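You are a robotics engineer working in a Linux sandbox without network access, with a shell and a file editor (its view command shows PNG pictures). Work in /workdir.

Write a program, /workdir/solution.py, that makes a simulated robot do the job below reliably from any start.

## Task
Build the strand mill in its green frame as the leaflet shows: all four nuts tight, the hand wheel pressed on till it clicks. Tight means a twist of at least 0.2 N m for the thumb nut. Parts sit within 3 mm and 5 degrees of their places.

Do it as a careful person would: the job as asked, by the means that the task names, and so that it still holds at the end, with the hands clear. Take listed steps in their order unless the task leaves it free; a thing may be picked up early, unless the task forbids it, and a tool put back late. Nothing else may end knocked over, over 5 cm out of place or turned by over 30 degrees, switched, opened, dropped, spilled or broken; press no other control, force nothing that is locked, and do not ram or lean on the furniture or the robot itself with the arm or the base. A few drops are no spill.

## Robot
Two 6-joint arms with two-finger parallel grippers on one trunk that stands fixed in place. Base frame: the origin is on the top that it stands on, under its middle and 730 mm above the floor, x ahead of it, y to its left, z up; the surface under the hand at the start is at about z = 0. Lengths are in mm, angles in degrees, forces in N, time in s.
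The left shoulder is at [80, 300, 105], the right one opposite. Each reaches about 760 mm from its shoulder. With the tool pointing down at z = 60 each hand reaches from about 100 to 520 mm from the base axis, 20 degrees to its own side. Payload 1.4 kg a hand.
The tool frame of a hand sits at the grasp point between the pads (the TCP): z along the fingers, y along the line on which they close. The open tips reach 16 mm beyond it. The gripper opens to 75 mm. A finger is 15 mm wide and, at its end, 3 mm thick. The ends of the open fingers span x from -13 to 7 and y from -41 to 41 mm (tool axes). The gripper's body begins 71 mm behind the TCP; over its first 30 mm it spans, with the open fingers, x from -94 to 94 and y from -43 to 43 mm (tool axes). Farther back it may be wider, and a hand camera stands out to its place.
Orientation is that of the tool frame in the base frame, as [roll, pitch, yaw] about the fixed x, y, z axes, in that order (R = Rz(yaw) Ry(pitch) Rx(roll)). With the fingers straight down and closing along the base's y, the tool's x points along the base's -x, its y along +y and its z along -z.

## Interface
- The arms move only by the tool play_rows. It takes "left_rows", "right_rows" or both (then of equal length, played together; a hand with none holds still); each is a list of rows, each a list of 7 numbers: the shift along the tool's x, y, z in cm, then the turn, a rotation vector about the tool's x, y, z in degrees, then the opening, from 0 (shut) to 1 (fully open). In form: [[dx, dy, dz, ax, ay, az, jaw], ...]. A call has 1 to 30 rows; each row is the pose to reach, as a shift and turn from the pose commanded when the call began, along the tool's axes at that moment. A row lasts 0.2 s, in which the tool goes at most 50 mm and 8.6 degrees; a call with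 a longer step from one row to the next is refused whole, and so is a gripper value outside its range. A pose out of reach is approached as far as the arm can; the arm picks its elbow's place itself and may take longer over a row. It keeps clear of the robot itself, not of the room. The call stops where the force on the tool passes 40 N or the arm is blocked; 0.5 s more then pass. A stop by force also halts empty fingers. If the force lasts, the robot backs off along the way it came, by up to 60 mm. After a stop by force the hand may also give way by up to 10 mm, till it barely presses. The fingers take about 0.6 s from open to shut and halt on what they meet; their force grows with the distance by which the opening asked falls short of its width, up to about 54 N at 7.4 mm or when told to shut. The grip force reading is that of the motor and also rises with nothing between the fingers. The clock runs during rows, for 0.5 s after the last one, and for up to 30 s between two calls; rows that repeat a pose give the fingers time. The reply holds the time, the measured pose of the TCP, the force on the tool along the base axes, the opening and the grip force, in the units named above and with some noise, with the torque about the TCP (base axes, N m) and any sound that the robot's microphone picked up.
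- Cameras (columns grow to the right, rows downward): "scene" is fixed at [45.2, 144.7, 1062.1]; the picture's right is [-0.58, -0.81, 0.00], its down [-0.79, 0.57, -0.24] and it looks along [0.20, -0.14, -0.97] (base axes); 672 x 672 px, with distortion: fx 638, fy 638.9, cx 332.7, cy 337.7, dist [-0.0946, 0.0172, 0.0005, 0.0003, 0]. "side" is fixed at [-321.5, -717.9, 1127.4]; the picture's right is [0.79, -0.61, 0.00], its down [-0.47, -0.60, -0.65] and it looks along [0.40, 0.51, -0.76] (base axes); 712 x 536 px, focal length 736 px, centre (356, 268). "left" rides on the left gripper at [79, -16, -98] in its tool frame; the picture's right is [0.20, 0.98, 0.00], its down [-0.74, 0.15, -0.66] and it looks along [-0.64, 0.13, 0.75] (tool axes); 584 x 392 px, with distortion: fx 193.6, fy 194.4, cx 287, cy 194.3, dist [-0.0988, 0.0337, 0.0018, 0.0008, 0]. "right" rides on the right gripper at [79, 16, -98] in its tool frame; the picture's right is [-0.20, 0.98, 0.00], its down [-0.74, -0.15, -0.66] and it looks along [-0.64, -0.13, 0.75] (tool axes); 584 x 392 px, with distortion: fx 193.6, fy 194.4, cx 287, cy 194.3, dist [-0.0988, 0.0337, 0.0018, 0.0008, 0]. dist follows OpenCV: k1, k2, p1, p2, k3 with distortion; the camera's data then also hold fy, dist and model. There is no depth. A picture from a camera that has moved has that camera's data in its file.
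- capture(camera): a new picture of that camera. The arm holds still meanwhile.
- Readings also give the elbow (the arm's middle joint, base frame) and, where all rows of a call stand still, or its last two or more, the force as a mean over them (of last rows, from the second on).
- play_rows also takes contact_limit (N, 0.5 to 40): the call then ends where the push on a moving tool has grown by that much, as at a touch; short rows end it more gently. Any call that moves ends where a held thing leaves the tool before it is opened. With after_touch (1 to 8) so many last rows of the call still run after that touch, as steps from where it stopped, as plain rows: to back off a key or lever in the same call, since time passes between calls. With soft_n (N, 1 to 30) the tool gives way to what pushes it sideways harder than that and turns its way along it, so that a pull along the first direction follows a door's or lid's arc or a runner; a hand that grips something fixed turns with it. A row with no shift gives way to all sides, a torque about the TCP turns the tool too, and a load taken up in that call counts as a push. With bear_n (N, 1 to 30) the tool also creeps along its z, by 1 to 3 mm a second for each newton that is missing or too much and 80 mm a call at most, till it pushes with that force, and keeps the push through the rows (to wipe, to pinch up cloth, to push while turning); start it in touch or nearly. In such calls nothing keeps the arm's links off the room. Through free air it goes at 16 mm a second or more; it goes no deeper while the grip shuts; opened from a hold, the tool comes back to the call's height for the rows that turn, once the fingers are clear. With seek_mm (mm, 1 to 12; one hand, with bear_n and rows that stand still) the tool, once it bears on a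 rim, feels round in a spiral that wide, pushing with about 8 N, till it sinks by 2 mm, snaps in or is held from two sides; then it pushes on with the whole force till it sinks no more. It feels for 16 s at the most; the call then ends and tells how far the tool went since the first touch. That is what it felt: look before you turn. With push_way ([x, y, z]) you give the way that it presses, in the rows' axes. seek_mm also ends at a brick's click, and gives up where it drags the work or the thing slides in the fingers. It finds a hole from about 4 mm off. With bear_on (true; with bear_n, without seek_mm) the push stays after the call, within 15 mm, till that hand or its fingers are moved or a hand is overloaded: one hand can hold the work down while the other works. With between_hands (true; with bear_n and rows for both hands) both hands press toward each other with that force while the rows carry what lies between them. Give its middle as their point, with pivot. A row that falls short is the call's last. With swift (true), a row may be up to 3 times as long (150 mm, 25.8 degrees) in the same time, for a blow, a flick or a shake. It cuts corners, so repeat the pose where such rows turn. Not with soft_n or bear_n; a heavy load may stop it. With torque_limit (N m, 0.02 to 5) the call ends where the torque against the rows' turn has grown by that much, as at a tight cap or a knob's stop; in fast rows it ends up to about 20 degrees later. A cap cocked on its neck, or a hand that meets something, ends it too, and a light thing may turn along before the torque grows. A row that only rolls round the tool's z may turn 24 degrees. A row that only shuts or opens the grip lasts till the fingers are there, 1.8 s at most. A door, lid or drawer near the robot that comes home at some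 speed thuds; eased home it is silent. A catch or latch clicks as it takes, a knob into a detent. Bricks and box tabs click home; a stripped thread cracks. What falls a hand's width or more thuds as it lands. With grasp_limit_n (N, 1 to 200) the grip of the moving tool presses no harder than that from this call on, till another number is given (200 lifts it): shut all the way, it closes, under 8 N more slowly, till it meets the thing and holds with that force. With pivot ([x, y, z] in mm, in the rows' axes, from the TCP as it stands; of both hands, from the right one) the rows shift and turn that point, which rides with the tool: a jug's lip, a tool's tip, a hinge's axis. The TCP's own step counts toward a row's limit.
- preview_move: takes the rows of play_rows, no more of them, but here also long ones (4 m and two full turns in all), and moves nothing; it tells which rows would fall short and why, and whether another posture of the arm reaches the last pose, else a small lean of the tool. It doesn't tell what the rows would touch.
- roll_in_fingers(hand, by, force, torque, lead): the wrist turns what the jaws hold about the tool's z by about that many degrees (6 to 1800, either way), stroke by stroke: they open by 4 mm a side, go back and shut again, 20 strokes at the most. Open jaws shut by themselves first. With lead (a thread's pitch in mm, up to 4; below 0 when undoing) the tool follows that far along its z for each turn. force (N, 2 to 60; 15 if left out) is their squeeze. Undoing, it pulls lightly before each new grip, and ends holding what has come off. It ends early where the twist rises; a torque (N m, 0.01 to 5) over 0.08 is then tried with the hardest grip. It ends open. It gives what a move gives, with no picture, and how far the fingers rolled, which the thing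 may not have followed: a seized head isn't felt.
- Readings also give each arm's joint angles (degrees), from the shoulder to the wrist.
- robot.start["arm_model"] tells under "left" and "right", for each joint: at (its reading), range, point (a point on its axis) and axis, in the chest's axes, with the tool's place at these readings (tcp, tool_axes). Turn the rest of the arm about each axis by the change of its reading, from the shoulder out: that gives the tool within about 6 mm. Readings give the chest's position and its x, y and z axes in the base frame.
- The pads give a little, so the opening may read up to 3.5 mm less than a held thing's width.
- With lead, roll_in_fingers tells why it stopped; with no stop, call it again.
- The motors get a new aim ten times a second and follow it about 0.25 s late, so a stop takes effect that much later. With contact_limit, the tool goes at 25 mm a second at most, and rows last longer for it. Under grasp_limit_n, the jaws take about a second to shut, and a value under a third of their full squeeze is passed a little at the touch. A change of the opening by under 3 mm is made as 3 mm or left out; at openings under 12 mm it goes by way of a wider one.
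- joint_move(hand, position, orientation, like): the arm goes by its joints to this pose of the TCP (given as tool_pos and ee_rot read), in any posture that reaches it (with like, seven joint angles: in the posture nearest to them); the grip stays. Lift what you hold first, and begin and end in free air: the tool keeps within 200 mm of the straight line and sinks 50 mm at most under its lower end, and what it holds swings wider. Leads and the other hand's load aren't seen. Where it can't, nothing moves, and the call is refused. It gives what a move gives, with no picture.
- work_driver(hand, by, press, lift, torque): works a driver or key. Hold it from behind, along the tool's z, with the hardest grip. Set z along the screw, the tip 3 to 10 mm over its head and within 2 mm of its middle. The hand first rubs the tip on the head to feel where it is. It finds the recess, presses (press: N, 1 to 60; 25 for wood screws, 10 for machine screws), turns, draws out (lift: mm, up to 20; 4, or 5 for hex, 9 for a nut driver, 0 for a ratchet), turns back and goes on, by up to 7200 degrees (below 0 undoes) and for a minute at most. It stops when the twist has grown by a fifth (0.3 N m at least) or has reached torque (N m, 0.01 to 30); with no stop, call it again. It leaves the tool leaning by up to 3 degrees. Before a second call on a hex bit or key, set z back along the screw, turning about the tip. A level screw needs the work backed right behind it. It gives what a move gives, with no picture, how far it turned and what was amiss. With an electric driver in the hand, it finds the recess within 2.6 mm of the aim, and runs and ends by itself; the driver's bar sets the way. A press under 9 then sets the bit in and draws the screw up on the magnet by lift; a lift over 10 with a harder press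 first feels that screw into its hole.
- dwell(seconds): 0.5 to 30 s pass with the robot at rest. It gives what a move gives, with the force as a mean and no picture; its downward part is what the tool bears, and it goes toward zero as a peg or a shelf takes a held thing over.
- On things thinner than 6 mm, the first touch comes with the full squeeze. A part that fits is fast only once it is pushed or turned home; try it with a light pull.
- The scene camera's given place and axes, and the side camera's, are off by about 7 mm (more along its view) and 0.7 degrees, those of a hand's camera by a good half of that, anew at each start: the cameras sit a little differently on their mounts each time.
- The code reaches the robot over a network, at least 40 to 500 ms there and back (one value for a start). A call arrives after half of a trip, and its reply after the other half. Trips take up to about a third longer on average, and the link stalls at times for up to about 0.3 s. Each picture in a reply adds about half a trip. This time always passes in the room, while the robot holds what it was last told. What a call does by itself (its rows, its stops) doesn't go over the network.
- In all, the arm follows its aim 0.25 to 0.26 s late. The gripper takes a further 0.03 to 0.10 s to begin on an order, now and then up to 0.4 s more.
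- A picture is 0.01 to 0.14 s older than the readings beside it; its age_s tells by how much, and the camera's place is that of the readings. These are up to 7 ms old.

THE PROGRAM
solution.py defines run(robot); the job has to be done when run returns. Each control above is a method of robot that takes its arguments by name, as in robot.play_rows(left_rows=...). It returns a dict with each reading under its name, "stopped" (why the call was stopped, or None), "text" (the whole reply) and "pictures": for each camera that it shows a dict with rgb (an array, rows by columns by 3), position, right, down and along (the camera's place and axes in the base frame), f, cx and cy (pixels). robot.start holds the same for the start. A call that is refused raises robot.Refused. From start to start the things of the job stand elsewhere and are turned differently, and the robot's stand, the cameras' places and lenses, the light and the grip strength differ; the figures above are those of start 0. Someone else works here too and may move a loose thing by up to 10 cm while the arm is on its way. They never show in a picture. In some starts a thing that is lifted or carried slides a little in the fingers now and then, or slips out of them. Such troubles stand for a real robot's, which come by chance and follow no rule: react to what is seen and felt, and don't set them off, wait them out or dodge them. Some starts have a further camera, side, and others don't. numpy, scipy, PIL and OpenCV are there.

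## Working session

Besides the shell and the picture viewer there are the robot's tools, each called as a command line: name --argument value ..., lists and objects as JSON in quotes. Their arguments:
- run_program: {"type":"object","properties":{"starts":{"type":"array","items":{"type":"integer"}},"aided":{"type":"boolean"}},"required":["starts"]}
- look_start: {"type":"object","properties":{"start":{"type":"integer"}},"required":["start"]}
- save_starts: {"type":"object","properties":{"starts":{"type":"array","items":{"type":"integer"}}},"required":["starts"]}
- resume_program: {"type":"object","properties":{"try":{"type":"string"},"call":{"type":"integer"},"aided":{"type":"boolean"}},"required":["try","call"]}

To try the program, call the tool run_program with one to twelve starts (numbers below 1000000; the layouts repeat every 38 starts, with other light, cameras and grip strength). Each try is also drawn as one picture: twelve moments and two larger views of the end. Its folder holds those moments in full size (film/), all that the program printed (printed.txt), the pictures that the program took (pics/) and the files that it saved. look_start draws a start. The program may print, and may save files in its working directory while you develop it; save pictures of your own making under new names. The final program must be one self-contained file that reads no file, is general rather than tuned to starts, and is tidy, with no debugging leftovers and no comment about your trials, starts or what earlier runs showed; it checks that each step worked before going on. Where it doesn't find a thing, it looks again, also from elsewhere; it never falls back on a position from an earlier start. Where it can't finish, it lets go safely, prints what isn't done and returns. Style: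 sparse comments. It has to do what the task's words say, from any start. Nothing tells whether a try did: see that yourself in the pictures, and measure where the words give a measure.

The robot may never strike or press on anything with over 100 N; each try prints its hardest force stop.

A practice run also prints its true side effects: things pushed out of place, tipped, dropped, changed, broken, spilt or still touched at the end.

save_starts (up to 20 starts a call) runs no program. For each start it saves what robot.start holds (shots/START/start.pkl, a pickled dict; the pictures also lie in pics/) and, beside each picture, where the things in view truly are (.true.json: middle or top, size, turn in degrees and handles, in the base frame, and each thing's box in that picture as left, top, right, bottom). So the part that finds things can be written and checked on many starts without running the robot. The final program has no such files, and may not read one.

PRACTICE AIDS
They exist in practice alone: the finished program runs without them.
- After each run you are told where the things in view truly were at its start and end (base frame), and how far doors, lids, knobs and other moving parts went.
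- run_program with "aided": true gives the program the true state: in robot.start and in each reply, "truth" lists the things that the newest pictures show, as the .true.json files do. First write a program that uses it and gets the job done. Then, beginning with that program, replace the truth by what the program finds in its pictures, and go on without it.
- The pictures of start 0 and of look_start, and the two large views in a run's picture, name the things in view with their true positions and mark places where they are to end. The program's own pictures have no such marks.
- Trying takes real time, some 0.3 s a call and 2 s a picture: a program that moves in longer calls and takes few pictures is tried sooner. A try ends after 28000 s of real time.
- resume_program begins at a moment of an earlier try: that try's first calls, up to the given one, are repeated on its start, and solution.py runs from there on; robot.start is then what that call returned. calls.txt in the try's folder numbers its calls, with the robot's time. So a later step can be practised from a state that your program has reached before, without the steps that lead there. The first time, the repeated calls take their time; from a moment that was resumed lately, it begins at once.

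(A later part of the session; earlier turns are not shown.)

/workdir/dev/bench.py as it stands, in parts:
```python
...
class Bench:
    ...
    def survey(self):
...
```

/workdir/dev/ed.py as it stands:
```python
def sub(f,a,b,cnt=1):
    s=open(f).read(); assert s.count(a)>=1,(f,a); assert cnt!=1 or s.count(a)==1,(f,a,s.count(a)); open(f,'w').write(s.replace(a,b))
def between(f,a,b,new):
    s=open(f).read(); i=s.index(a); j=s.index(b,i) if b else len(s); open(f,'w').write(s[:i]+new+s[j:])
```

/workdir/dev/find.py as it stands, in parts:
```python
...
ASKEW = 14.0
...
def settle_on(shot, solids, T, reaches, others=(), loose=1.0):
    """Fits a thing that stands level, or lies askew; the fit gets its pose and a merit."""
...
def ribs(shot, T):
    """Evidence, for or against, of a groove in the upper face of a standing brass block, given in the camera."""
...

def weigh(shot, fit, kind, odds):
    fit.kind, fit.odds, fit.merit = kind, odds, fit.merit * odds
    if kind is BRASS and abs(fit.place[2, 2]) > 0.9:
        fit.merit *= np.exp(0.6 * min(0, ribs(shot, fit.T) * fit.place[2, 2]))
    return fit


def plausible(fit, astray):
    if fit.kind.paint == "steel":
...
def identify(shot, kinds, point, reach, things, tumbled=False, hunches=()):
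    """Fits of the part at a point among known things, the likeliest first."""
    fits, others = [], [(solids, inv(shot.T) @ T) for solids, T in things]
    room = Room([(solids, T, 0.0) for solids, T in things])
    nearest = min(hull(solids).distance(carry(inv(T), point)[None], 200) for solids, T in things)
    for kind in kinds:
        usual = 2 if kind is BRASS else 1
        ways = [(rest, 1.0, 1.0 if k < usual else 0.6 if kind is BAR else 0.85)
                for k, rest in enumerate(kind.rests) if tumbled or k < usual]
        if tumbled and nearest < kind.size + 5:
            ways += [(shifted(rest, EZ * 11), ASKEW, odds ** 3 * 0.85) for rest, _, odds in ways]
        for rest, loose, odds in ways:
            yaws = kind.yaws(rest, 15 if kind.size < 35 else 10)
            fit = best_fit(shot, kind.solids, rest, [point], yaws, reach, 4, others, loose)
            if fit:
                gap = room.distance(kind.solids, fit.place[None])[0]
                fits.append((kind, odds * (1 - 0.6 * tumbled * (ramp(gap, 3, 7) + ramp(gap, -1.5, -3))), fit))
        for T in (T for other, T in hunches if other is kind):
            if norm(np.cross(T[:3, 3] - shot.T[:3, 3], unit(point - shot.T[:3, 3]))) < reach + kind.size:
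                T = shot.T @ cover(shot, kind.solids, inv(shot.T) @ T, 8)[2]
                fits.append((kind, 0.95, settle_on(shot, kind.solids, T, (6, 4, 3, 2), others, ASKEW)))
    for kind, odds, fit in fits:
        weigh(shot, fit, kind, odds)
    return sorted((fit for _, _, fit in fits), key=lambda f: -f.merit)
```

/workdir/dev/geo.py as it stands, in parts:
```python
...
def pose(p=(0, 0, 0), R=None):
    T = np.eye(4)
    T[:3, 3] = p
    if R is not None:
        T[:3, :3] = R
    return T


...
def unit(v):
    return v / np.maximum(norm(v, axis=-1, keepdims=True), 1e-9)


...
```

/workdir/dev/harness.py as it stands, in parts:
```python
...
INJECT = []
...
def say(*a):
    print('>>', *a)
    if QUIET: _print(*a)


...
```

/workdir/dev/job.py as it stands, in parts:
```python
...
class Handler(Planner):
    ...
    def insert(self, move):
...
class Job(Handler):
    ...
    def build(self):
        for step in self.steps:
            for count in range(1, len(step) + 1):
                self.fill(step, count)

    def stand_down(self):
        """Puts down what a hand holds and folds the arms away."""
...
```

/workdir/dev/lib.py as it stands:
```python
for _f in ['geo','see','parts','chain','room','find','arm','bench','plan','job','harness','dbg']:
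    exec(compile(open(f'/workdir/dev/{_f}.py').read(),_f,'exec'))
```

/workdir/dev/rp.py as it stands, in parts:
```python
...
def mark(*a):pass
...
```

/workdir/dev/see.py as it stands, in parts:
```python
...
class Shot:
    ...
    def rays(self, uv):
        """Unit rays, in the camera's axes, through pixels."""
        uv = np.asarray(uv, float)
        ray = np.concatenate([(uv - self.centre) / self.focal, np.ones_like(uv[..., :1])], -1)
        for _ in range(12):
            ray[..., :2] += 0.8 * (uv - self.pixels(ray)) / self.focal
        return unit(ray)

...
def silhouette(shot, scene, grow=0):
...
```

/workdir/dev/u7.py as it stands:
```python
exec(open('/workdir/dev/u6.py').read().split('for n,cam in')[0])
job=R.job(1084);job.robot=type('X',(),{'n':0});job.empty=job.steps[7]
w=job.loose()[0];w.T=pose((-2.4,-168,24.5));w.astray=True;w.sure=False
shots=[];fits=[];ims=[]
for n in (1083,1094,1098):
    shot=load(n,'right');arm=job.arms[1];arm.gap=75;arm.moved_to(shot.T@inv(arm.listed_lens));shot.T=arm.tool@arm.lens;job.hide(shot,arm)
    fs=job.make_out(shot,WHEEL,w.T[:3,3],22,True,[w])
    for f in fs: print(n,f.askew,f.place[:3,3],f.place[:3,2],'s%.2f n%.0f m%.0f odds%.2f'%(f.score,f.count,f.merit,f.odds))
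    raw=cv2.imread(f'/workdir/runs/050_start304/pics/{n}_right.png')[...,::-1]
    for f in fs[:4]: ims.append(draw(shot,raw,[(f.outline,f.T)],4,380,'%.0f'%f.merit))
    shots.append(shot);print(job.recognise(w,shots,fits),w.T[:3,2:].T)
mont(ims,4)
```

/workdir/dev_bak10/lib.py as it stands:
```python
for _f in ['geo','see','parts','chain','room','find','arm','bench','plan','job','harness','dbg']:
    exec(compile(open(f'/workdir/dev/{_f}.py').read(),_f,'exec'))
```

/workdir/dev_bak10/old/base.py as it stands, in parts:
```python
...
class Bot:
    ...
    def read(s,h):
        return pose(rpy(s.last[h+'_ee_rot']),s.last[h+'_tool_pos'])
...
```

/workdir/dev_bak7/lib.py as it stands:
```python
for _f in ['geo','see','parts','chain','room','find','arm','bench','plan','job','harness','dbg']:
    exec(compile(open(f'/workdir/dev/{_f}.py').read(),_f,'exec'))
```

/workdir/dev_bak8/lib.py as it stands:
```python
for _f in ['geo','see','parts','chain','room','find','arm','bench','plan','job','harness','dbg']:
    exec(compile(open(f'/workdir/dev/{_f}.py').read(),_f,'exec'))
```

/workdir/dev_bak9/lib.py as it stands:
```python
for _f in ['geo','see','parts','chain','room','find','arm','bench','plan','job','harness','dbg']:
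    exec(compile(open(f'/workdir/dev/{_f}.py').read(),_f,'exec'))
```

```bash
cd /workdir/dev; cat > /tmp/e.py <<'EOF'
import sys; sys.path.insert(0,'/workdir/dev')
from ed import *
sub('find.py','''def weigh(shot, fit, kind, odds):''','''def hub_way(shot, T):
    """Which way, in the camera, the hub of a wheel points, if its dark bore shows against its disc."""
    disc = silhouette(shot, [(WHEEL.solids[:1], T)]) & ~shot.hidden
    disc = cv2.erode(np.uint8(disc), np.ones((7, 7), np.uint8)) > 0
    light = cv2.GaussianBlur(shot.rgb.mean(2), (0, 0), 1)
    if disc.sum() > 400 and light[disc].min() < 0.35 * np.median(light[disc]):
        rows, columns = np.nonzero(disc & (light < 0.45 * np.median(light[disc])))
        ray = shot.rays((np.median(columns), np.median(rows)))
        aside = ray * (ray @ T[:3, 3]) - T[:3, 3]
        return unit(aside - ray * np.sqrt(max(24.5 ** 2 - aside @ aside, 0)))


def weigh(shot, fit, kind, odds):''')
sub('find.py','''        fit.merit *= np.exp(0.6 * min(0, ribs(shot, fit.T) * fit.place[2, 2]))
''','''        fit.merit *= np.exp(0.6 * min(0, ribs(shot, fit.T) * fit.place[2, 2]))
    hub = hub_way(shot, fit.T) if kind is WHEEL else None
    if hub is not None and -hub @ fit.T[:3, 2] < 0.97:
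        fit.merit *= 0.3
''')
sub('find.py','''    for kind, odds, fit in fits:
        weigh''','''    if tumbled and kinds == [WHEEL] and fits:
        T = max((fit for _, _, fit in fits), key=lambda f: f.merit).T
        hub = hub_way(shot, T)
        if hub is not None:
            across = unit(np.cross(hub, EX))
            T = shot.T @ pose(T[:3, 3], np.column_stack([across, np.cross(across, hub), -hub]))
            fits.append((WHEEL, 0.7, settle_on(shot, WHEEL.solids, T, (6, 4, 3, 2), others, ASKEW)))
    for kind, odds, fit in fits:
        weigh''')
EOF
python3 /tmp/e.py; python3 u7.py; cat plan.py
```

```text
1083 True [  -0.55 -169.99   18.2 ] [ 0.45  0.01 -0.89] s0.50 n91 m48 odds0.70
1083 False [  -2.42 -171.01   24.5 ] [0. 0. 1.] s0.33 n59 m11 odds1.00
1083 False [  -4.86 -171.75   24.93] [-0.72 -0.03  0.69] s0.39 n73 m6 odds0.36
1083 True [  -1.36 -169.9    21.52] [ 0.12 -0.07 -0.99] s0.30 n58 m5 odds0.52
1083 True [  -1.52 -169.75   21.5 ] [-0.13  0.08  0.99] s0.33 n58 m4 odds0.34
1083 True [  -1.64 -170.77   19.4 ] [-0.69 -0.53  0.5 ] s0.40 n67 m3 odds0.21
1083 True [  -0.54 -170.37   18.49] [-0.23 -0.54  0.81] s0.41 n65 m3 odds0.21
1083 False [  -5.74 -173.34   27.  ] [0.3  0.95 0.  ] s0.21 n45 m3 odds0.45
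1083 False [   3.93 -166.11    7.5 ] [ 0.  0. -1.] s0.19 n27 m3 odds0.85
  recognise 0 [('hand *', '0.50/48', '-0.9'), ('hand ', '0.33/11', '1.0'), ('hand ', '0.33/7', '1.0')]
False [[   0.45    0.01   -0.89]
 [  -0.55 -169.99   18.2 ]]
1094 True [  -0.35 -169.31   17.71] [ 0.44 -0.   -0.9 ] s0.47 n71 m37 odds0.70
1094 False [  -1.93 -168.92   24.5 ] [0. 0. 1.] s0.37 n51 m10 odds1.00
1094 True [  -0.63 -169.23   18.08] [ 0.05  0.08 -1.  ] s0.43 n60 m5 odds0.41
1094 False [   1.02 -170.72    7.5 ] [ 0. -0. -1.] s0.31 n43 m5 odds0.61
1094 True [  -0.79 -169.12   18.66] [-0.07 -0.03  1.  ] s0.43 n58 m4 odds0.34
1094 False [  -1.94 -168.43   24.93] [-0.36  0.62  0.69] s0.27 n38 m3 odds0.40
1094 True [  -0.65 -169.09   20.24] [0.1  0.45 0.89] s0.35 n50 m2 odds0.21
1094 True [  -2.5  -169.17   26.18] [ 0.95  0.2  -0.23] s0.17 n27 m1 odds0.38
1094 False [  -2.42 -167.79   27.  ] [ 0.86 -0.51  0.  ] s0.15 n24 m1 odds0.53
  recognise 0 [('hand *', '0.50/48 0.49/39', '-0.9'), ('hand *', '0.47/37 0.53/48', '-0.9'), ('hand *', '0.49/34 0.50/41', '-0.9')]
True [[   0.44   -0.     -0.9 ]
 [  -0.34 -169.33   17.77]]
1098 True [   0.82 -169.19   15.94] [ 0.45  0.03 -0.89] s0.45 n68 m35 odds0.70
1098 True [  -0.51 -170.95   19.56] [ 0.06 -0.07 -1.  ] s0.28 n45 m4 odds0.52
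1098 False [  -2.67 -178.02   27.  ] [-0.08 -1.    0.  ] s0.22 n33 m4 odds0.80
1098 False [  -2.07 -173.92   24.5 ] [0. 0. 1.] s0.19 n28 m3 odds1.00
1098 True [  -0.19 -170.42   17.73] [-0.45  0.01  0.89] s0.39 n51 m2 odds0.21
1098 False [  -2.23 -180.01   24.93] [ 0.27 -0.67  0.69] s0.19 n30 m2 odds0.57
1098 True [  -0.86 -171.43   21.33] [-0.09 -0.01  1.  ] s0.24 n35 m2 odds0.34
1098 True [  -0.53 -172.62   20.51] [-0.01  0.99 -0.14] s0.26 n46 m2 odds0.21
1098 False [   2.95 -163.23    7.5 ] [ 0.  0. -1.] s0.15 n19 m0 odds0.39
  recognise 0 [('hand *', '0.45/35 0.50/49 0.48/38', '-0.9'), ('hand *', '0.50/48 0.49/39 0.47/34', '-0.9'), ('hand *', '0.47/37 0.53/48 0.45/35', '-0.9')]
True [[   0.45    0.03   -0.89]
 [   0.82 -169.19   15.94]]

# ---------------------------------------------------------------- choosing how to take a part

LIFT = 32.0
SKEWS = np.array([pose(R=rot((a, b, c))) for a, b in [(0, 0), *ring(0, 0, 11, 8)] for c in (0, 15, -15)])
RAKES = np.array([pose(R=rot(EY * ahead) @ rot(EX * aside) @ rot(EZ * spin) @ DOWN)
                  for ahead in range(-45, 46, 15) for aside in range(-30, 31, 15) for spin in (0, 180)])
TILTS = np.array([[pose(R=rot(way * angle)) for way in (EX, -EX, EY, -EY)] for angle in range(0, 61, 6)])


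class Seat:
    """Where a part belongs. Distances count back against the way in: where the part meets the seat's mouth, where it
    is clear of the frame, from where it may slide in alone, and where it stops till it is turned or pressed."""

    def __init__(self, name, kind, T, mouth, clear, fall=0.0, stop=0.0, way=-EZ):
        self.name, self.kind, self.T, self.way = name, kind, T, way
        self.mouth, self.clear, self.fall, self.stop = mouth, clear, fall, stop
        self.part, self.done = None, False

    def out(self, T, distance):
        return shifted(T, -self.way * distance)


def seats():
    """The leaflet's steps in order, each a list of places to fill."""
    towers = (("left", TOWER_Y), ("right", -TOWER_Y))
    return [
        [Seat(f"lower {n} brass block", BRASS, pose((0, y, 58.3)), 83, 99, 24) for n, y in towers],
        [Seat("steel roller", STEEL, pose((0, 0, 71)), 15, 86, 6)],
        [Seat(f"{n} spacer block", SPACER, pose((0, y, 86.8)), 57, 73, 12) for n, y in towers],
        [Seat("red roller", RED, pose((0, 0, 102)), 15, 56, 3)],
        [Seat(f"upper {n} brass block", BRASS, pose((0, y, 115.3), rot(OVER)), 26, 42, 9) for n, y in towers],
        [Seat(f"{n} clamp bar", BAR, pose((0, y, 132.3)), 19, 33, 6) for n, y in towers],
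        [Seat(f"{m} {n} thumb nut", NUT, pose((x, y, 144.3)), 11, 27, stop=5.7)
         for m, x in (("back", STUD_X), ("front", -STUD_X)) for n, y in towers],
        [Seat("hand wheel", WHEEL, pose((0, SHAFT_END - 9.5, 71), rot((90, 0, 0))), 15, 31, stop=2, way=EY)],
        [Seat("strand guide", GUIDE, pose((POCKET_X, 0, 57)), 16, 31, 6)]]


def tightness(room):
    return np.where(room > 1.2, np.maximum(8 - room, 0) ** 2 / 7, np.inf)


def opening(width, play=16):
    return np.minimum(75.0, width + play)


def skewed(arm, room, kind, T):
    """Grasps in which the part has to give way to the fingers; it won't about the line on which they close."""
    poses = pose(T[:3, 3]) @ SKEWS @ pose(R=T[:3, :3])
    across = (product(poses, kind.same)[:, None] @ kind.grasps)[..., :3, 1]
    along = (across * np.repeat(rotvec(SKEWS), len(kind.same), 0)[:, None]).sum(-1)
    return Ends(arm, room, kind, poses, among=np.abs(along) < 4.5)


def tipped(kind, place, rest):
    """Poses on the table from which a part falls into a rest."""
    poses = place @ TILTS @ rest
    poses[..., 2, 3] -= carry(poses, kind.corners)[..., 2].min(-1)
    heights = poses[..., 2, :] @ (*kind.solids[0].points.mean(0), 1)
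    rising = np.minimum.accumulate(np.diff(heights, axis=0)) > 0
    return np.vstack([poses[0, :1]] + [shifted(poses[k][rising[k + 1]], EZ * z) for k, z in ((2, 0), (3, 0), (8, 5))])


def rakes(part, bearing, gap):
    """Poses of the hand, fingertips just over the table, from which it pushes a part that way, and their overhang."""
    place = flat(*part.T[:2, 3], 0, bearing)
    corners = carry(inv(place) @ part.T, part.kind.corners)
    tips = carry(RAKES, np.vstack([hull(FINGERS[side]).wires[True] + EY * side * gap / 2 for side in (-1, 1)]))
    top = corners[:, 2].max()
    heights = tips[..., 2] - tips[..., 2].min(1, keepdims=True) + np.clip(0.3 * top, 2.5, 8)
    high, low = (np.where(heights < z, tips[..., 0], -np.inf).max(1) for z in (top + 2, 4 + 0.3 * top))
    tools = RAKES.copy()
    behind, aside = corners[:, 0].min() - 6 - high, (TIP - PAD) * -RAKES[:, 1, 2]
    tools[:, :3, 3] = np.c_[behind, aside, (heights - tips[..., 2])[:, 0]]
    return place @ tools, high - low


class Ends:
    """The grasps of a part at one end of a move: costs by posture at once, and by room as they are asked for.
    Where the part may have several poses, the others cost so much for each degree from the first."""

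    def __init__(self, arm, room, kind, poses, seat=None, held=False, among=True, price=1.0):
        self.arm, self.room, self.kind, self.seat = arm, room, kind, seat
        self.grasps, self.widths, self.extra = (inv(arm.grip)[None], [arm.width], 0) if held else (
            kind.grasps, kind.widths, kind.costs)
        poses = np.reshape(poses, (-1, 4, 4))
        self.T, self.same, self.poses = poses[0], np.tile(kind.same, (len(poses), 1, 1)), product(poses, kind.same)
        self.tools = self.poses[:, None] @ self.grasps
        self.costs = np.full(self.tools.shape[:2], np.inf)
        self.checked, self.falls = np.zeros(self.costs.shape, bool), np.zeros(self.costs.shape)
        usable = (self.tools[..., 2, 2] < -0.2) & among
        if usable.any():
            self.costs[usable] = self.posture_costs(self.tools[usable], (usable * self.widths)[usable])
            self.costs += np.repeat(price * norm(rotvec(inv(poses[0]) @ poses), axis=1), len(kind.same))[:, None]

    def posture_costs(self, tools, widths):
        arm, seat = self.arm, self.seat
        costs = (np.degrees(np.arccos(np.minimum(-tools[:, 2, 2], 1))) / 28) ** 2
        if seat and seat.kind is WHEEL:
            wrist = levers(arm.solve(tools, rough=True), seat.way @ arm.foot[:3, :3])[:, 3:]
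            costs = costs / 4 + (norm(wrist, axis=1) / 0.06) ** 2
        safe, sure = arm.own_room(arm.solve(tools, rough=True), opening(widths, self.room.play))
        costs += np.where(sure > 1, 30 * ramp(safe, 25, -20), np.inf)
        costs += 8 * ramp(tools[:, 2, 0], 0.1, 0.7) + arm.qualms(tools)
        way, marks = (seat.way, (0, seat.mouth + 4, seat.clear)) if seat else (-EZ, (0, LIFT))
        return costs + np.max([posture_cost(arm.solve(shifted(tools, -way * d), rough=True)) for d in marks], 0)

    def check(self, k, g):
        T, width, seat = self.tools[k, g], self.widths[g], self.seat
        self.checked[k, g] = True
        if not seat:
            tools = np.array([shifted(T, EZ * z) for z in (LIFT, 15, 1.5)])
            gap = opening(width, 0.75 * self.room.play)
            self.costs[k, g] += tightness(self.room.clearance(self.arm, tools, gap, enough=1.2).min())
            self.costs[k, g] += 20 * ramp(self.room.distance(SIGHT_LINE, tools).min(), 4, -1)
            if self.costs[k, g] < np.inf and not self.arm.allows(tools, gap, 1 + 2 * self.room.care):
                self.costs[k, g] = np.inf
            return
        heights = np.r_[np.arange(0, seat.fall + 1, 3), np.linspace(seat.fall, seat.clear, 5)[1:]]
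        tools = np.array([seat.out(T, d) for d in heights])
        enough = np.where(heights >= seat.fall, 1.2, -np.inf)
        rooms = np.minimum.accumulate(self.room.clearance(self.arm, tools, width + 6, enough=enough)[::-1])[::-1]
        costs = (tightness(rooms) + heights / 3 + 15 * ramp(rooms, 14, 2) * (seat.kind is WHEEL))[heights <= seat.fall]
        self.costs[k, g] += costs.min()
        self.falls[k, g] = heights[costs.argmin()]


class Move:
    """The cheapest grasp that suits both ends. grasp is the hand's pose in the part, T the part's at the far end,
    and rest the part's once it is let go."""

    def __init__(self, part=None, pick=None, put=None, budget=np.inf):
        self.cost, self.part = np.inf, part
        ends = [end for end in (put, pick) if end]
        while ends:
            total = sum(end.costs.min(0) for end in ends) + put.extra
            g = total.argmin()
            if not total[g] < budget:
                break
            ways = [end.costs[:, g].argmin() for end in ends]
            unchecked = [(end, k) for end, k in zip(ends, ways) if not end.checked[k, g]]
            if unchecked:
                unchecked[0][0].check(unchecked[0][1], g)
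                continue
            same = pick.same[ways[1]] if pick else np.eye(4)
            self.cost, self.arm, self.seat, self.width = total[g], put.arm, put.seat, put.widths[g]
            self.grip, self.fall = inv(same @ put.grasps[g]), put.falls[ways[0], g]
            self.T, self.rest = put.poses[ways[0]] @ inv(same), put.T @ put.same[ways[0]] @ inv(same)
            if pick:
                self.grasp, self.gap = inv(part.T) @ pick.tools[ways[1], g], opening(self.width, pick.room.play)
            break

    def __lt__(self, other):
        return self.cost < other.cost


class Planner(Bench):
    def stations(self, part, arms, count=4):
        """Free places on the table that suit these arms."""
        spots = np.mgrid[130:431:25, -400:401:25, 12:13].reshape(3, -1).T
        spots = carry(self.arms[0].origin @ inv(self.arms[0].base), spots)
        items = [(FRAME, np.eye(4))] + self.things([part]) + self.robot_items(parked=True)
        items += [(LEAFLET, self.leaflet)] * (self.leaflet is not None)
        free = np.min([hull(solids).distance(carry(inv(T), spots)[:, None], 200) for solids, T in items], 0)
        free -= min(45, norm(part.kind.corners, axis=1).max())
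        cost = np.where(free > 14, (np.maximum(70 - free, 0) / 25) ** 2, np.inf)
        cost += 6 * ramp(norm(spots, axis=1), 190, 110)
        cost += sum(((norm(spots[:, :2] - arm.foot[:2, 3], axis=1) - 290) / 70) ** 2 for arm in arms)
        chosen = []
        for k in np.argsort(cost)[:np.isfinite(cost).sum()]:
            if len(chosen) < count and all(norm(spots[k] - p) > 60 for p in chosen):
                chosen.append(spots[k])
        return chosen

    def direct(self, parts, empty, arms):
        """The best move of one of the parts straight into one of the empty seats."""
        best = Move()
        for part, arm in itertools.product(parts, arms):
            room = self.room(arm, [part])
            pick = None if arm.part else Ends(arm, room, part.kind, part.T)
            for seat in empty:
                best = min(best, Move(part, pick, Ends(arm, room, part.kind, seat.T, seat, not pick), best.cost))
        return best

    def relay(self, part, empty, budget=np.inf, onward=True, skew=False):
        """The best move to a place on the table from which the part can go on to a seat, or lies a better way up."""
        kind, best = part.kind, Move()
        rooms = {arm: self.room(arm, [part]) for arm in self.arms}
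        picks = {arm: None for arm in self.arms if arm.part} or {
            arm: (skewed if skew else Ends)(arm, rooms[arm], kind, part.T) for arm in self.arms}
        puts = {arm: [Ends(arm, rooms[arm], kind, seat.T, seat) for seat in empty] for arm in self.arms if onward}
        pairs = itertools.product(picks, self.arms) if onward else zip(picks, picks)
        routes = [(first, second, spot) for first, second in pairs for spot in self.stations(part, {first, second})]
        wanted = empty[0].T if kind is BRASS and empty else kind.rests[0]
        extras = [kind.turnover(rest, part.T if onward or not empty else wanted) / 4
                  + 25 * part.shifts * (kind.turnover(rest, part.T) < 25 and not onward) for rest in kind.rests]
        for extra, rest in sorted(zip(extras, kind.rests), key=lambda pair: pair[0]):
            options = []
            for (first, second, spot), yaw in itertools.product(routes, kind.yaws(rest, 30)):
                pick, poses = picks[first], tipped(kind, flat(*spot[:2], 0, yaw), rest)
                if extra + 6 > budget or rooms[first].distance(kind.solids, shifted(poses[:1], EZ * 10), False)[0] < 9:
                    continue
                taking = pick.costs.min(0) if pick else 0.0
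                down = Ends(first, rooms[first], kind, poses if kind.turnover(rest, part.T) > 25 else poses[0],
                            held=not pick, among=np.isfinite(taking), price=0.25)
                bound, up, later = (taking + down.costs.min(0) + down.extra).min(), None, 0.0
                if bound + extra < budget:
                    if onward:
                        up = Ends(second, rooms[second], kind, poses[0])
                        later = min((up.costs.min(0) + put.costs.min(0) + up.extra).min() for put in puts[second])
                    options.append((bound + later + extra, later + extra, pick, down, up))
            for bound, later, pick, down, up in sorted(options, key=lambda option: option[0]):
                if not bound < budget - 2:
                    break
                move = Move(part, pick, down, budget - later)
                move.cost += extra
                if onward and move.cost < np.inf:
                    move.cost += min(Move(part, up, put, budget - move.cost) for put in puts[up.arm]).cost
                best = min(best, move)
                budget = min(budget, best.cost)
        return best

    def nudge(self, part):
        """The best push along the table that brings a hemmed-in part to where it is easy to take:
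        cost, arm, the hand's first pose, the part's shift, and the opening."""
        kind, best = part.kind, (np.inf,)
        gap, rooms = min(25.0, kind.widths.min() / 2 + 2), {arm: self.room(arm, [part]) for arm in self.arms}
        for arm, bearing in itertools.product(self.arms, range(0, 360, 15)):
            room, way = rooms[arm], rot(EZ * bearing) @ EX
            if way[0] < -0.1 and carry(inv(arm.foot), part.T[:3, 3])[0] < 120:
                continue
            tools, costs = rakes(part, bearing, gap)
            costs = costs / 3 + (tools[:, 2, 1] / 0.3) ** 2 + (tools[:, 2, 0] / 0.5) ** 2 + arm.qualms(tools)
            worst, need = np.zeros(len(tools)), min(4, room.distance(kind.solids, shifted(part.T, EZ * 5)[None])[0] - 1)
            for length, lift in [(-6, LIFT), (-6, 12)] + [(length, 0) for length in range(-6, 130, 12)]:
                left = np.flatnonzero(costs + worst + length / 8 < best[0])
                place = shifted(part.T, way * max(length, 0))
                if not len(left) or room.distance(kind.solids, shifted(place, EZ * 5)[None])[0] < need:
                    break
                at = shifted(tools[left], way * (length + 6) + EZ * lift)
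                worst[left] = np.maximum(worst[left], posture_cost(arm.solve(at, rough=True)) + 2 * tightness(
                    room.clearance(arm, shifted(at, EZ), gap, fine=False)))
                cost = (costs + worst).min() + length / 8
                if length > 0 and length % 24 == 18 and cost < best[0]:
                    budget = min(25, best[0] - cost)
                    later = min(Move(part, None, Ends(a, rooms[a], kind, place), budget) for a in self.arms).cost
                    while (costs + worst).min() + length / 8 + later < best[0]:
                        k = (costs + worst).argmin()
                        path = np.array([shifted(tools[k], d) for d in (EZ * LIFT, EZ * 15, EZ, way * 20)])
                        if arm.allows(path, gap, 2):
                            best = costs[k] + worst[k] + length / 8 + later, arm, tools[k], way * length, gap
                        else:
                            costs[k] = np.inf
        return best

    def plan(self, parts, empty):
        """The best next move for the empty seats; a block is turned right over only where no other will do."""
        suited = [part for part in parts if part.kind is not BRASS or BRASS.turnover(part.T, empty[0].T) < 135]
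        if 0 < len(suited) < len(parts):
            best = self.plan(suited, empty)
            if best.cost < np.inf:
                return best
        best = self.direct(parts, empty, [arm for arm in self.arms if arm.part] or self.arms)
        for limit, onward, skew in ((24, True, False), (70, True, True), (999, False, True)):
            for part in parts:
                if best.cost > limit:
                    move = self.relay(part, empty, best.cost - 12, onward, skew)
                    move.cost += 12
                    best = min(best, move)
        return best
```

```bash
cd /workdir/dev; (timeout 1500 python3 u4.py 51 307 8 > /tmp/b.txt 2>&1 &) ; cd /workdir/runs; for d in 03[0-9]_* 04[0-9]_* 05*; do [ -f $d/out.txt ] || continue; n=$(grep -c "stopped.*\(left\|slip\|out of\)" $d/out.txt); i=$(grep -c "injected slip" $d/out.txt); dn=$(grep ">> done" $d/out.txt); echo "$d drops=$n inj=$i $dn"; done | awk '{printf "%s; ", $0} END{print ""}' | sed 's/start//g; s/ of 16//g; s/>> done/d/g; s/ inj=0//g; s/drops=/s/g'; grep -h "stopped" 04[5-9]*/out.txt | grep -v torque | cut -c1-140 | sed 's/[0-9]\+/N/g' | sort | uniq -c | sort -rn | head
```

```text
030_15 s4 d 16; 030_17 s1 d 16; 030_18 s2 d 15; 030_22 s9 d 16; 030_23 s8 d 16; 030_33 s7 d 16; 030_4 s6 d 13; 031_33 s0 ; 032_18 s2 d 16; 032_4 s4 d 13; 032_53 s4 d 16; 032_55 s3 d 16; 032_60 s3 d 16; 032_63 s1 d 13; 033_4 s0 ; 033_63 s0 ; 034_4 s0 ; 034_63 s0 ; 035_101 s2 d 16; 035_24 s0 d 7; 035_26 s2 d 16; 035_27 s0 d 0; 035_29 s1 d 16; 035_30 s2 d 16; 035_31 s2 d 16; 035_42 s11 d 16; 036_24 s2 d 16; 036_27 s4 d 16; 036_3 s6 d 16; 036_32 s2 d 16; 036_34 s1 d 16; 036_35 s0 d 16; 036_36 s1 d 16; 036_54 s6 d 16; 037_1001 s6 d 16; 037_1008 s2 d 16; 037_37 s2 d 16; 037_57 s4 d 16; 037_67 s1 d 16; 038_1002 s4 d 16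; 038_1003 s3 d 13; 038_1005 s1 d 16; 038_1006 s2 d 16; 038_1007 s0 d 7; 038_74 s7 d 16; 039_5 s0 ; 040_5 s0 ; 041_1003 s4 d 16; 041_1007 s4 d 16; 041_139 s2 d 13; 041_70 s0 d 16; 041_80 s5 d 16; 041_93 s0 d 16; 041_95 s4 d 16; 041_98 s3 d 16; 042_139 s0 d 13; 043_139 s0 d 16; 044_112 s0 d 5; 044_116 s0 d 16; 044_120 s4 d 16; 044_122 s3 d 16; 044_129 s4 d 16; 044_131 s1 d 16; 044_135 s4 d 16; 044_177 s2 d 16; 045_150 s1 d 16; 045_152 s0 d 16; 045_153 s6 d 16; 045_155 s4 d 16; 045_157 s1 d 16; 045_159 s2 d 16; 045_161 s4 d 16; 045_162 s0 d 16; 046_163 s0 d 16; 046_164 s3 d 16; 046_165 s0 d 16; 046_166 s4 d 16; 046_170 s2 d 16; 046_172 s0 d 16; 046_175 s4 d 16; 046_176 s4 d 16; 047_178 s2 d 16; 047_179 s10 d 16; 047_180 s3 d 16; 047_181 s1 d 16; 047_182 s6 d 16; 047_183 s8 d 16; 047_185 s4 d 16; 047_186 s1 d 16; 048_187 s2 d 16; 048_189 s2 d 16; 048_193 s4 d 16; 048_215 s9 d 16; 048_217 s4 d 16; 048_218 s2 d 7; 048_220 s4 d 16; 048_223 s6 d 16; 049_218 s5 d 16; 051_304 s6 d 16; 051_307 s6 d 16; 
     13 >> TROUBLE N the left arm stopped in row N (left hand): the held thing left the tool; the commanded pos
     13 >> !stopped N stopped in row N (left hand): the held thing left the tool; the commanded pose is now the measured o
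      3 >> TROUBLE N the right arm stopped in row N (right hand): the held thing left the tool; the commanded p
      3 >> !stopped N stopped in row N (right hand): the held thing left the tool; the commanded pose is now the measured 
      2 >> TROUBLE N the right arm stopped in row N (right hand): the held thing left the tool; the commanded 
      2 >> TROUBLE N the right arm stopped in row N (right hand): the force on the tool passed its limit at N 
      2 >> !stopped N stopped in row N (right hand): the held thing left the tool; the commanded pose is now the measured
      2 >> !stopped N stopped in row N (right hand): the force on the tool passed its limit at N N (the readings are from
      1 >> TROUBLE N the left arm stopped in row N (left hand): the held thing left the tool; the commanded po
      1 >> !stopped N stopped in row N (left hand): the held thing left the tool; the commanded pose is now the measured 
```

```bash
cd /workdir/dev; cat arm.py
```

```text
# ---------------------------------------------------------------- one arm

class Trouble(Exception):
    """A step did not go as it should."""


class Barred(Trouble):
    """The robot would not take the arm all the way."""


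class Arm:
    """Moves an arm in the mill's axes, and learns from its pictures how the hand differs from its readings."""

    # Doubt in: the foot, the hand on its flange, what is left over nearby; per joint offset, sag, gain and play.
    DOUBT = np.array([(16, 16, 6, 0.8, 0.8, 1.5), (1.5, 1.5, 1.5, 0.4, 0.4, 0.7), (0.5, 0.5, 0.5, 0.15, 0.15, 0.15),
                      (1, 2, 2, 2, 2, 2), (0, 0.25, 0.3, 0.4, 1.5, 0), (0.2, 1, 0.4, 0.4, 1, 0.2),
                      (0.04, 0.02, 0.02, 0.02, 0.04, 0.02)], float).ravel()
    USUAL = np.array([0, 10, 0, -30, 0, 0.0])

    def __init__(self, robot, name):
        self.robot, self.name, self.side = robot, name, 1 if name == "left" else -1
        x, y, _ = np.add(robot.start["arm_model"][name]["point"][0], robot.start["chest position"])
        self.base = self.origin = flat(x, y)
        self.x, self.P = np.zeros(42), np.diag(self.DOUBT ** 2)
        self.x[[36, 40]] = -0.07
        self.q, self.play, self.trim = None, np.zeros(6), np.zeros(6)
        self.part = self.grip = self.width = self.refuge = self.trying = None
        self.sounds, self.snags = [], []
        self.parked = np.array([62.0 * self.side, -5, -25, -19, 0, 0])
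        self.note(robot.start)
        self.aim, self.jaw, self.adrift = self.read, self.gap, False
        shot = Shot(robot.start["pictures"][name])
        self.lens = self.listed_lens = inv(self.read) @ shot.T
        self.find_fingers(shot)

    def find_fingers(self, shot):
        T, doubt = inv(self.listed_lens), adjoint(self.listed_lens) @ spread(4, 0.4)
        fingers = [s for side in (-1, 1) for s in placed(FINGERS[side][:3], pose(EY * side * self.gap / 2))]
        scene = [(fingers, T), ([box((-94, 4), pm(60), (-101, -60), "finger")], T)]
        fit = Fit(shot, scene, 0, doubt, (16, 10, 6, 4, 3, 2, 2))
        print(self.name, 'fingers %.2f' % fit.score, inv(fit.T)[:3, 3] - self.listed_lens[:3, 3])  #D
        if fit.score > 0.3:
            self.lens = inv(fit.T)

    def note(self, reply):
        self.reply, self.gap = reply, reply[self.name + "_finger_gap"]
        self.force = np.array(reply.get(self.name + "_mean force", reply[self.name + "_ft_force"]), float)
        self.sounds += [reply["heard"]] if reply.get("heard") else []
        self.torque = np.array(reply[self.name + "_wrist_torque"], float)
        turned = Rotation.from_euler("xyz", reply[self.name + "_ee_rot"], degrees=True).as_matrix()
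        self.moved_to(pose(reply[self.name + "_tool_pos"], turned))

    def moved_to(self, read):
        q = joints(inv(self.base) @ read)
        if self.q is not None:
            step = q - self.q
            self.play = np.clip(self.play + np.sign(step) * np.maximum(np.abs(step) - 0.06, 0) / 0.08, -1, 1)
            keep = np.ones(42)
            keep[12:18] = np.exp(-norm(step) / 25)
            self.x *= keep
            self.P = self.P * np.outer(keep, keep) + np.diag((1 - keep ** 2) * self.DOUBT ** 2)
        self.read, self.q = read, q

    def bend(self, q, x):
        """What to add to read joint angles."""
        offset, sag, gain, play = np.moveaxis(x[..., 18:].reshape(*x.shape[:-1], 4, 6), -2, 0)
        torque = gravity(q, self.part.kind.mass if self.part else 0) - (0, 8, 5.5, 0.3, 0, 0)
        return offset + sag * torque + gain * np.radians(q - self.USUAL) + play * self.play

    def tool_for(self, x):
        return self.origin @ twist(x[..., :6]) @ chain(self.q + self.bend(self.q, x))[..., 6, :, :] @ twist(
            x[..., 6:12] + x[..., 12:18])

    @property
    def tool(self):
        return self.tool_for(self.x)

    @property
    def foot(self):
        return self.origin @ twist(self.x[:6])

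    @property
    def aimed(self):
        return joints(inv(self.base) @ self.aim)

    def solve(self, tools, rough=False):
        """The readings at which the hand would truly be in these poses."""
        true = joints(inv(self.foot) @ tools @ inv(twist(self.x[6:12] + self.x[12:18])))
        if rough:
            return true - self.x[18:24] - self.x[30:36] * np.radians(true - self.USUAL)
        return true - self.bend(true - self.bend(true, self.x), self.x)

    def body(self, parked=False):
        links = self.foot @ chain(self.parked if parked else joints(inv(self.foot) @ self.tool))
        return [(LIMBS[k], links[k]) for k in range(5)] + hand_scene(links[6], self.gap) + [(WRIST, links[6])]

    def rows(self, poses, jaws):
        steps = untwist(inv(self.aim) @ poses) * (0.1, 0.1, 0.1, 1, 1, 1)
        return {self.name + "_rows": np.c_[steps, np.clip(np.broadcast_to(jaws, len(steps)) / 75, 0, 1)].tolist()}

    def run(self, qs, jaws=None, **options):
        """Plays one row for each set of joint angles."""
        jaws = np.full(len(qs), self.jaw) if jaws is None else jaws
        poses = self.base @ chain(qs)[:, 6]
        for k in range(0, len(poses), 30):
            moves = np.abs(untwist(inv(self.aim) @ poses[k:k + 30])).max() > 0.05
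            try:
                self.note(self.robot.play_rows(**self.rows(poses[k:k + 30], jaws[k:k + 30]), **options))
            except self.robot.Refused as refusal:
                raise Trouble(f"the {self.name} arm refused a move: {refusal}") from refusal
            self.aim, self.jaw = poses[k:k + 30][-1], jaws[k:k + 30][-1]
            stopped = self.reply["stopped"]
            if stopped:
                self.aim, self.trim, self.adrift = self.read, np.zeros(6), True
                if "torque_limit" in options and "torque" in stopped:
                    return True
                raise Trouble(f"the {self.name} arm {stopped}")
            if any("out of reach" in key for key in self.reply):
                self.adrift = True
                if moves:
                    self.aim_here()
                    raise Barred(f"the {self.name} arm fell short")
            if self.part and self.jaw == 0 and not self.holds():
                raise Trouble(f"the {self.part.kind.name} slipped out")
        return False

    def aim_here(self):
        """Makes the pose where the hand is the commanded one; after a stop that is known only roughly."""
        self.aim, self.trim, self.adrift = self.read, np.zeros(6), True
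        turn = Rotation.from_matrix(self.aim[:3, :3]).as_euler("xyz", degrees=True)
        with contextlib.suppress(self.robot.Refused):
            self.note(self.robot.joint_move(hand=self.name, position=self.aim[:3, 3].tolist(),
                                            orientation=turn.tolist(), like=self.reply[self.name + "_joint angles"]))
            self.adrift = False

    def follow(self, qs, pace=42, **options):
        """Goes along a line of joint angles at so many mm a row, and more gently near its ends."""
        qs = np.vstack([self.aimed, np.clip(qs, LOWEST - (0, 20, 10, 0, 0, 0) + 0.3, HIGHEST - 0.3)])
        qs = np.vstack([qs[0]] + [np.linspace(a, b, int(np.abs(b - a).max()) + 2)[1:] for a, b in zip(qs, qs[1:])])
        tools = chain(qs)[:, 6]
        steps = untwist(inv(tools[:-1]) @ tools[1:])
        length, angle = norm(steps[:, :3], axis=1), norm(steps[:, 3:], axis=1)
        gone = np.cumsum(length + angle)
        speed = np.minimum(pace, 6 + 0.7 * np.minimum(gone, gone[-1] - gone))
        clock = np.r_[0, np.cumsum(np.maximum(length / speed, angle / np.minimum(8, speed / 2)) + 1e-6)]
        ticks = np.linspace(0, clock[-1], int(clock[-1]) + 2)[1:]
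        rows = np.column_stack([np.interp(ticks, clock, column) for column in qs.T])
        return self.run(np.vstack([rows, rows[-1]]), **options)

    def slide(self, goal, pace=20, **options):
        """Moves the hand straight to a pose."""
        start = self.tool
        step = untwist(inv(start) @ goal)
        shares = np.linspace(0, 1, int(norm(step) / 8) + 2)[1:, None]
        return self.follow(self.solve(start @ twist(step * shares)) + self.trim, pace, **options)

    def reach(self, goal, within=1.0, tries=4, pace=20):
        """Slides to a pose and makes up for what the joints lack; gives what is left."""
        for k in range(tries):
            try:
                self.slide(goal, pace)
            except Barred:
                say('barred', self.robot.n, untwist(inv(goal) @ self.tool))  #D
                return untwist(inv(goal) @ self.tool)
            miss = untwist(inv(goal) @ self.tool)
            if max(norm(miss[:3]), norm(miss[3:]) * 0.7) < within or k == tries - 1:
                return miss
            self.trim = np.clip(self.trim + 0.7 / (1 + k / 2) * (self.solve(goal) - self.q), -3, 3)

    def set_jaw(self, gap, rows=2, **options):
        return self.run(np.tile(self.aimed, (rows, 1)), np.full(rows, float(gap)), **options)

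    def own_room(self, q, gap):
        """How far the hand stays from where the robot may bar it, and from where it is sure to: round each foot and
        round its own upper arm."""
        links, span = chain(q), 2 * abs(self.base[1, 3])
        points = np.array([(0, 1, 7), (0, -1, 7), (78, -20 * self.side, -136), (-29, 0, -67)])
        points = carry(links[..., 6, :, :], points + np.multiply.outer(gap, np.outer((0.5, -0.5, 0, 0), EY)))
        upper = carry(inv(links[..., 1, :, :]), points)
        points[..., 1] = (points[..., 1] + span / 2) % span - span / 2
        rods = ((upper, EZ * 9, EZ * 264, 11), (points, EZ * 0, EZ * 116, 0), (points, (0, -85, 23), (0, 85, 23), 18))
        radii = np.array([71, 71, 82, 129])
        arm, *feet = [(norm(p - np.clip(p, lo, hi), axis=-1) + thin - radii).min(-1) for p, lo, hi, thin in rods]
        return [np.minimum(arm, np.minimum(*feet) + doubt) for doubt in (0, 22)]

    def allows(self, tools, gap, spare=0):
        """Whether the robot would take the hand through these poses, with so many mm to spare on all sides."""
        if self.own_room(self.solve(tools, rough=True), gap)[0].min() > 25:
            return True
        ways = (EX, EY, -EX, -EY) if spare else (EX,)
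        tools = np.array([shifted(T, spare * way) for T in tools for way in ways])
        qs = self.solve(tools[::-1 - len(tools) // 22][::-1])
        arch = np.outer(np.sin(np.arange(1, 9) / 2.9), (0, -25, 0, 0, 0, 0))
        lead = np.linspace(self.aimed, qs[0], 9)[1:] + arch
        try:
            text = self.robot.preview_move(**self.rows(self.base @ chain(np.vstack([lead, qs]))[:, 6], gap))["text"]
        except self.robot.Refused:
            say('preview refused', traceback.format_exc()[-150:])  #D
            return True
        short = re.search(r"fall short: row ([\d, ]+)", text)
        return not short or int(short[1].split(",")[-1]) <= len(lead)

    def qualms(self, tools):
        """A cost for poses near those that have given trouble."""
        return sum(12 * (norm(tools[..., :3, 3] - snag[:3, 3], axis=-1) < 25)
                   * ramp((tools[..., :3, :3] * snag[:3, :3]).sum((-1, -2)), 2.7, 3) for snag in self.snags)

    def bearing(self, point):
        x, y, _ = point - self.foot[:3, 3]
        return np.degrees(np.arctan2(y, x))

    def is_parked(self):
        return np.abs(self.q - self.parked).max() < 10

    def holds(self):
        return self.gap > min(self.width - 4.5, self.width / 2)

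    def back_out(self):
        """Draws the hand back, the way it went in, to where it last was free."""
        if self.refuge:
            point, way = self.refuge
            depth = (self.tool[:3, 3] - point) @ way
            if depth > 2:
                self.slide(shifted(self.tool, -way * depth), 10)

    def look(self):
        shot = Shot(self.robot.capture(camera=self.name)["pictures"][self.name])
        self.moved_to(shot.T @ inv(self.listed_lens))
        shot.T = self.tool @ self.lens
        return shot

    def in_view(self, held=True):
        """What of the hand, and in it, the camera sees."""
        T = inv(self.lens)
        return hand_scene(T, self.gap) + ([(self.part.kind.solids, T @ self.grip)] if self.part and held else [])

    def sight(self, shot, solids, T, others, searches, free=np.zeros((6, 1)), least=0.3):
        """Fits a thing, free to have the given twists, and learns from it; the fit gets the thing's pose.
        The searches, each a first guess and its reaches, are tried till one is convincing."""
        def seen(x, at):
            return inv(self.tool_for(x) @ self.lens) @ at

        expected = seen(self.x, T)
        H = untwist(inv(expected) @ seen(self.x + 0.01 * np.eye(42), T)).T / 0.01
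        noise = spread(0.25, 0.08) ** 2
        S = H @ self.P @ H.T + free @ free.T + noise
        fit = None
        for start, reaches in searches:
            new = Fit(shot, [(solids, expected if start is None else start)] + list(others), 0,
                      np.linalg.cholesky(S), reaches, expected)
            if fit is not None: print('   rival %.2f n%.0f s%.1f / %.2f n%.0f s%.1f' % (fit.score, fit.count, fit.surprise, new.score, new.count, new.surprise), untwist(inv(fit.T) @ new.T))  #D
            if fit is None or new.surprise < 9 and (new.count > 1.15 * fit.count or fit.surprise >= 9):
                fit = new
            if fit.score > 0.55 and fit.surprise < 9:
                break
        fit.place = shot.T @ fit.T
        fit.good = fit.score > (least / 2.5 if fit.agree > 0.6 else least) and fit.count > 12 and fit.surprise < 9
        if fit.good:
            pull, x = np.zeros(6), self.x
            for _ in range(3):
                fit.place = T @ twist(free @ free.T @ pull)
                pull += np.linalg.solve(S, untwist(inv(seen(x, fit.place)) @ fit.T) - noise @ pull)
                x = self.x + self.P @ H.T @ pull
            info = fit.info * min(1, 80 / fit.count)
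            gain = self.P @ H.T
            self.x, self.P = x, self.P - gain @ info @ inv(np.eye(6) + S @ info) @ gain.T
            self.P = (self.P + self.P.T) / 2
            shot.T = self.tool @ self.lens
        return fit
```

```bash
cd /workdir/dev; cat > x8.py <<'EOF'
def experiment(job):
    rng=np.random.default_rng(int(abs(job.arms[0].read[:3,3]).sum()*100))
    left=[5];dropped={}
    pick,let_go=Handler.pick,Handler.let_go
    def pick2(self,move):
        INJECT.clear()
        pick(self,move)
        kind=move.part.kind
        p={BRASS:0.15,SPACER:0.25,NUT:0.25,BAR:0.3,WHEEL:0.6,GUIDE:0.6,STEEL:0.3,RED:0.3}[kind]
        if left[0] and dropped.get(kind,0)<1+(kind is NUT) and rng.random()<p:
            INJECT[:]=[int(rng.integers(1,26))];left[0]-=1;dropped[kind]=dropped.get(kind,0)+1
            say('will drop',kind.name,INJECT)
    def let_go2(self,*a):
        INJECT.clear();let_go(self,*a)
    Handler.pick,Handler.let_go=pick2,let_go2
    try:
        if not RESUME:
            job.survey()
            mark(job,'surveyed')
        job.build()
    except Trouble as t:
        say('GAVE UP',t)
    finally:
        INJECT.clear()
        say('done',sum(s.done for st in job.steps for s in st),'of 16')
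    job.stand_down()
EOF
python3 build.py x8.py; cat build.py; sleep 120; cat /tmp/b.txt
```

```text
2615 lines
"""build.py [final] [exp.py] [run start call]"""
import sys,re,pickle,glob,base64,zlib
MODS=['geo','see','parts','chain','room','find','arm','bench','plan','job']
a=sys.argv[1:]
src=''.join(open(f'/workdir/dev/{m}.py').read() for m in MODS)
if a[:1]==['final']:
    src='\n'.join(l for l in src.split('\n') if not l.rstrip().endswith('#D'))
else:
    src+=open('/workdir/dev/harness.py').read()
    if a and a[0].endswith('.py'): src+='\n'+open(a.pop(0)).read()
    res=None
    if a:
        run,st,call=a
        ck=pickle.load(open(glob.glob(f'/workdir/runs/{int(run):03d}_start{st}*/log.pkl')[0],'rb'))[2][int(call)]
        print('resume at',ck[0]);res=(int(call),base64.b64encode(zlib.compress(ck[1])).decode())
    src+=f'\nRESUME = {res!r}\n'
compile(src,'s','exec');open('/workdir/solution.py','w').write(src);print(src.count('\n'),'lines')
8 strand guide 0 90 r22>0~0 r47>0~0 r72>0~0 r72>1~48 r28>0~48 l157>0~0 (119s)
8 strand guide 1 90 l27>0~48 l68>0~0 l72>0~0 l75>1~48 l27>0~48 l71>1~48 (71s)
```

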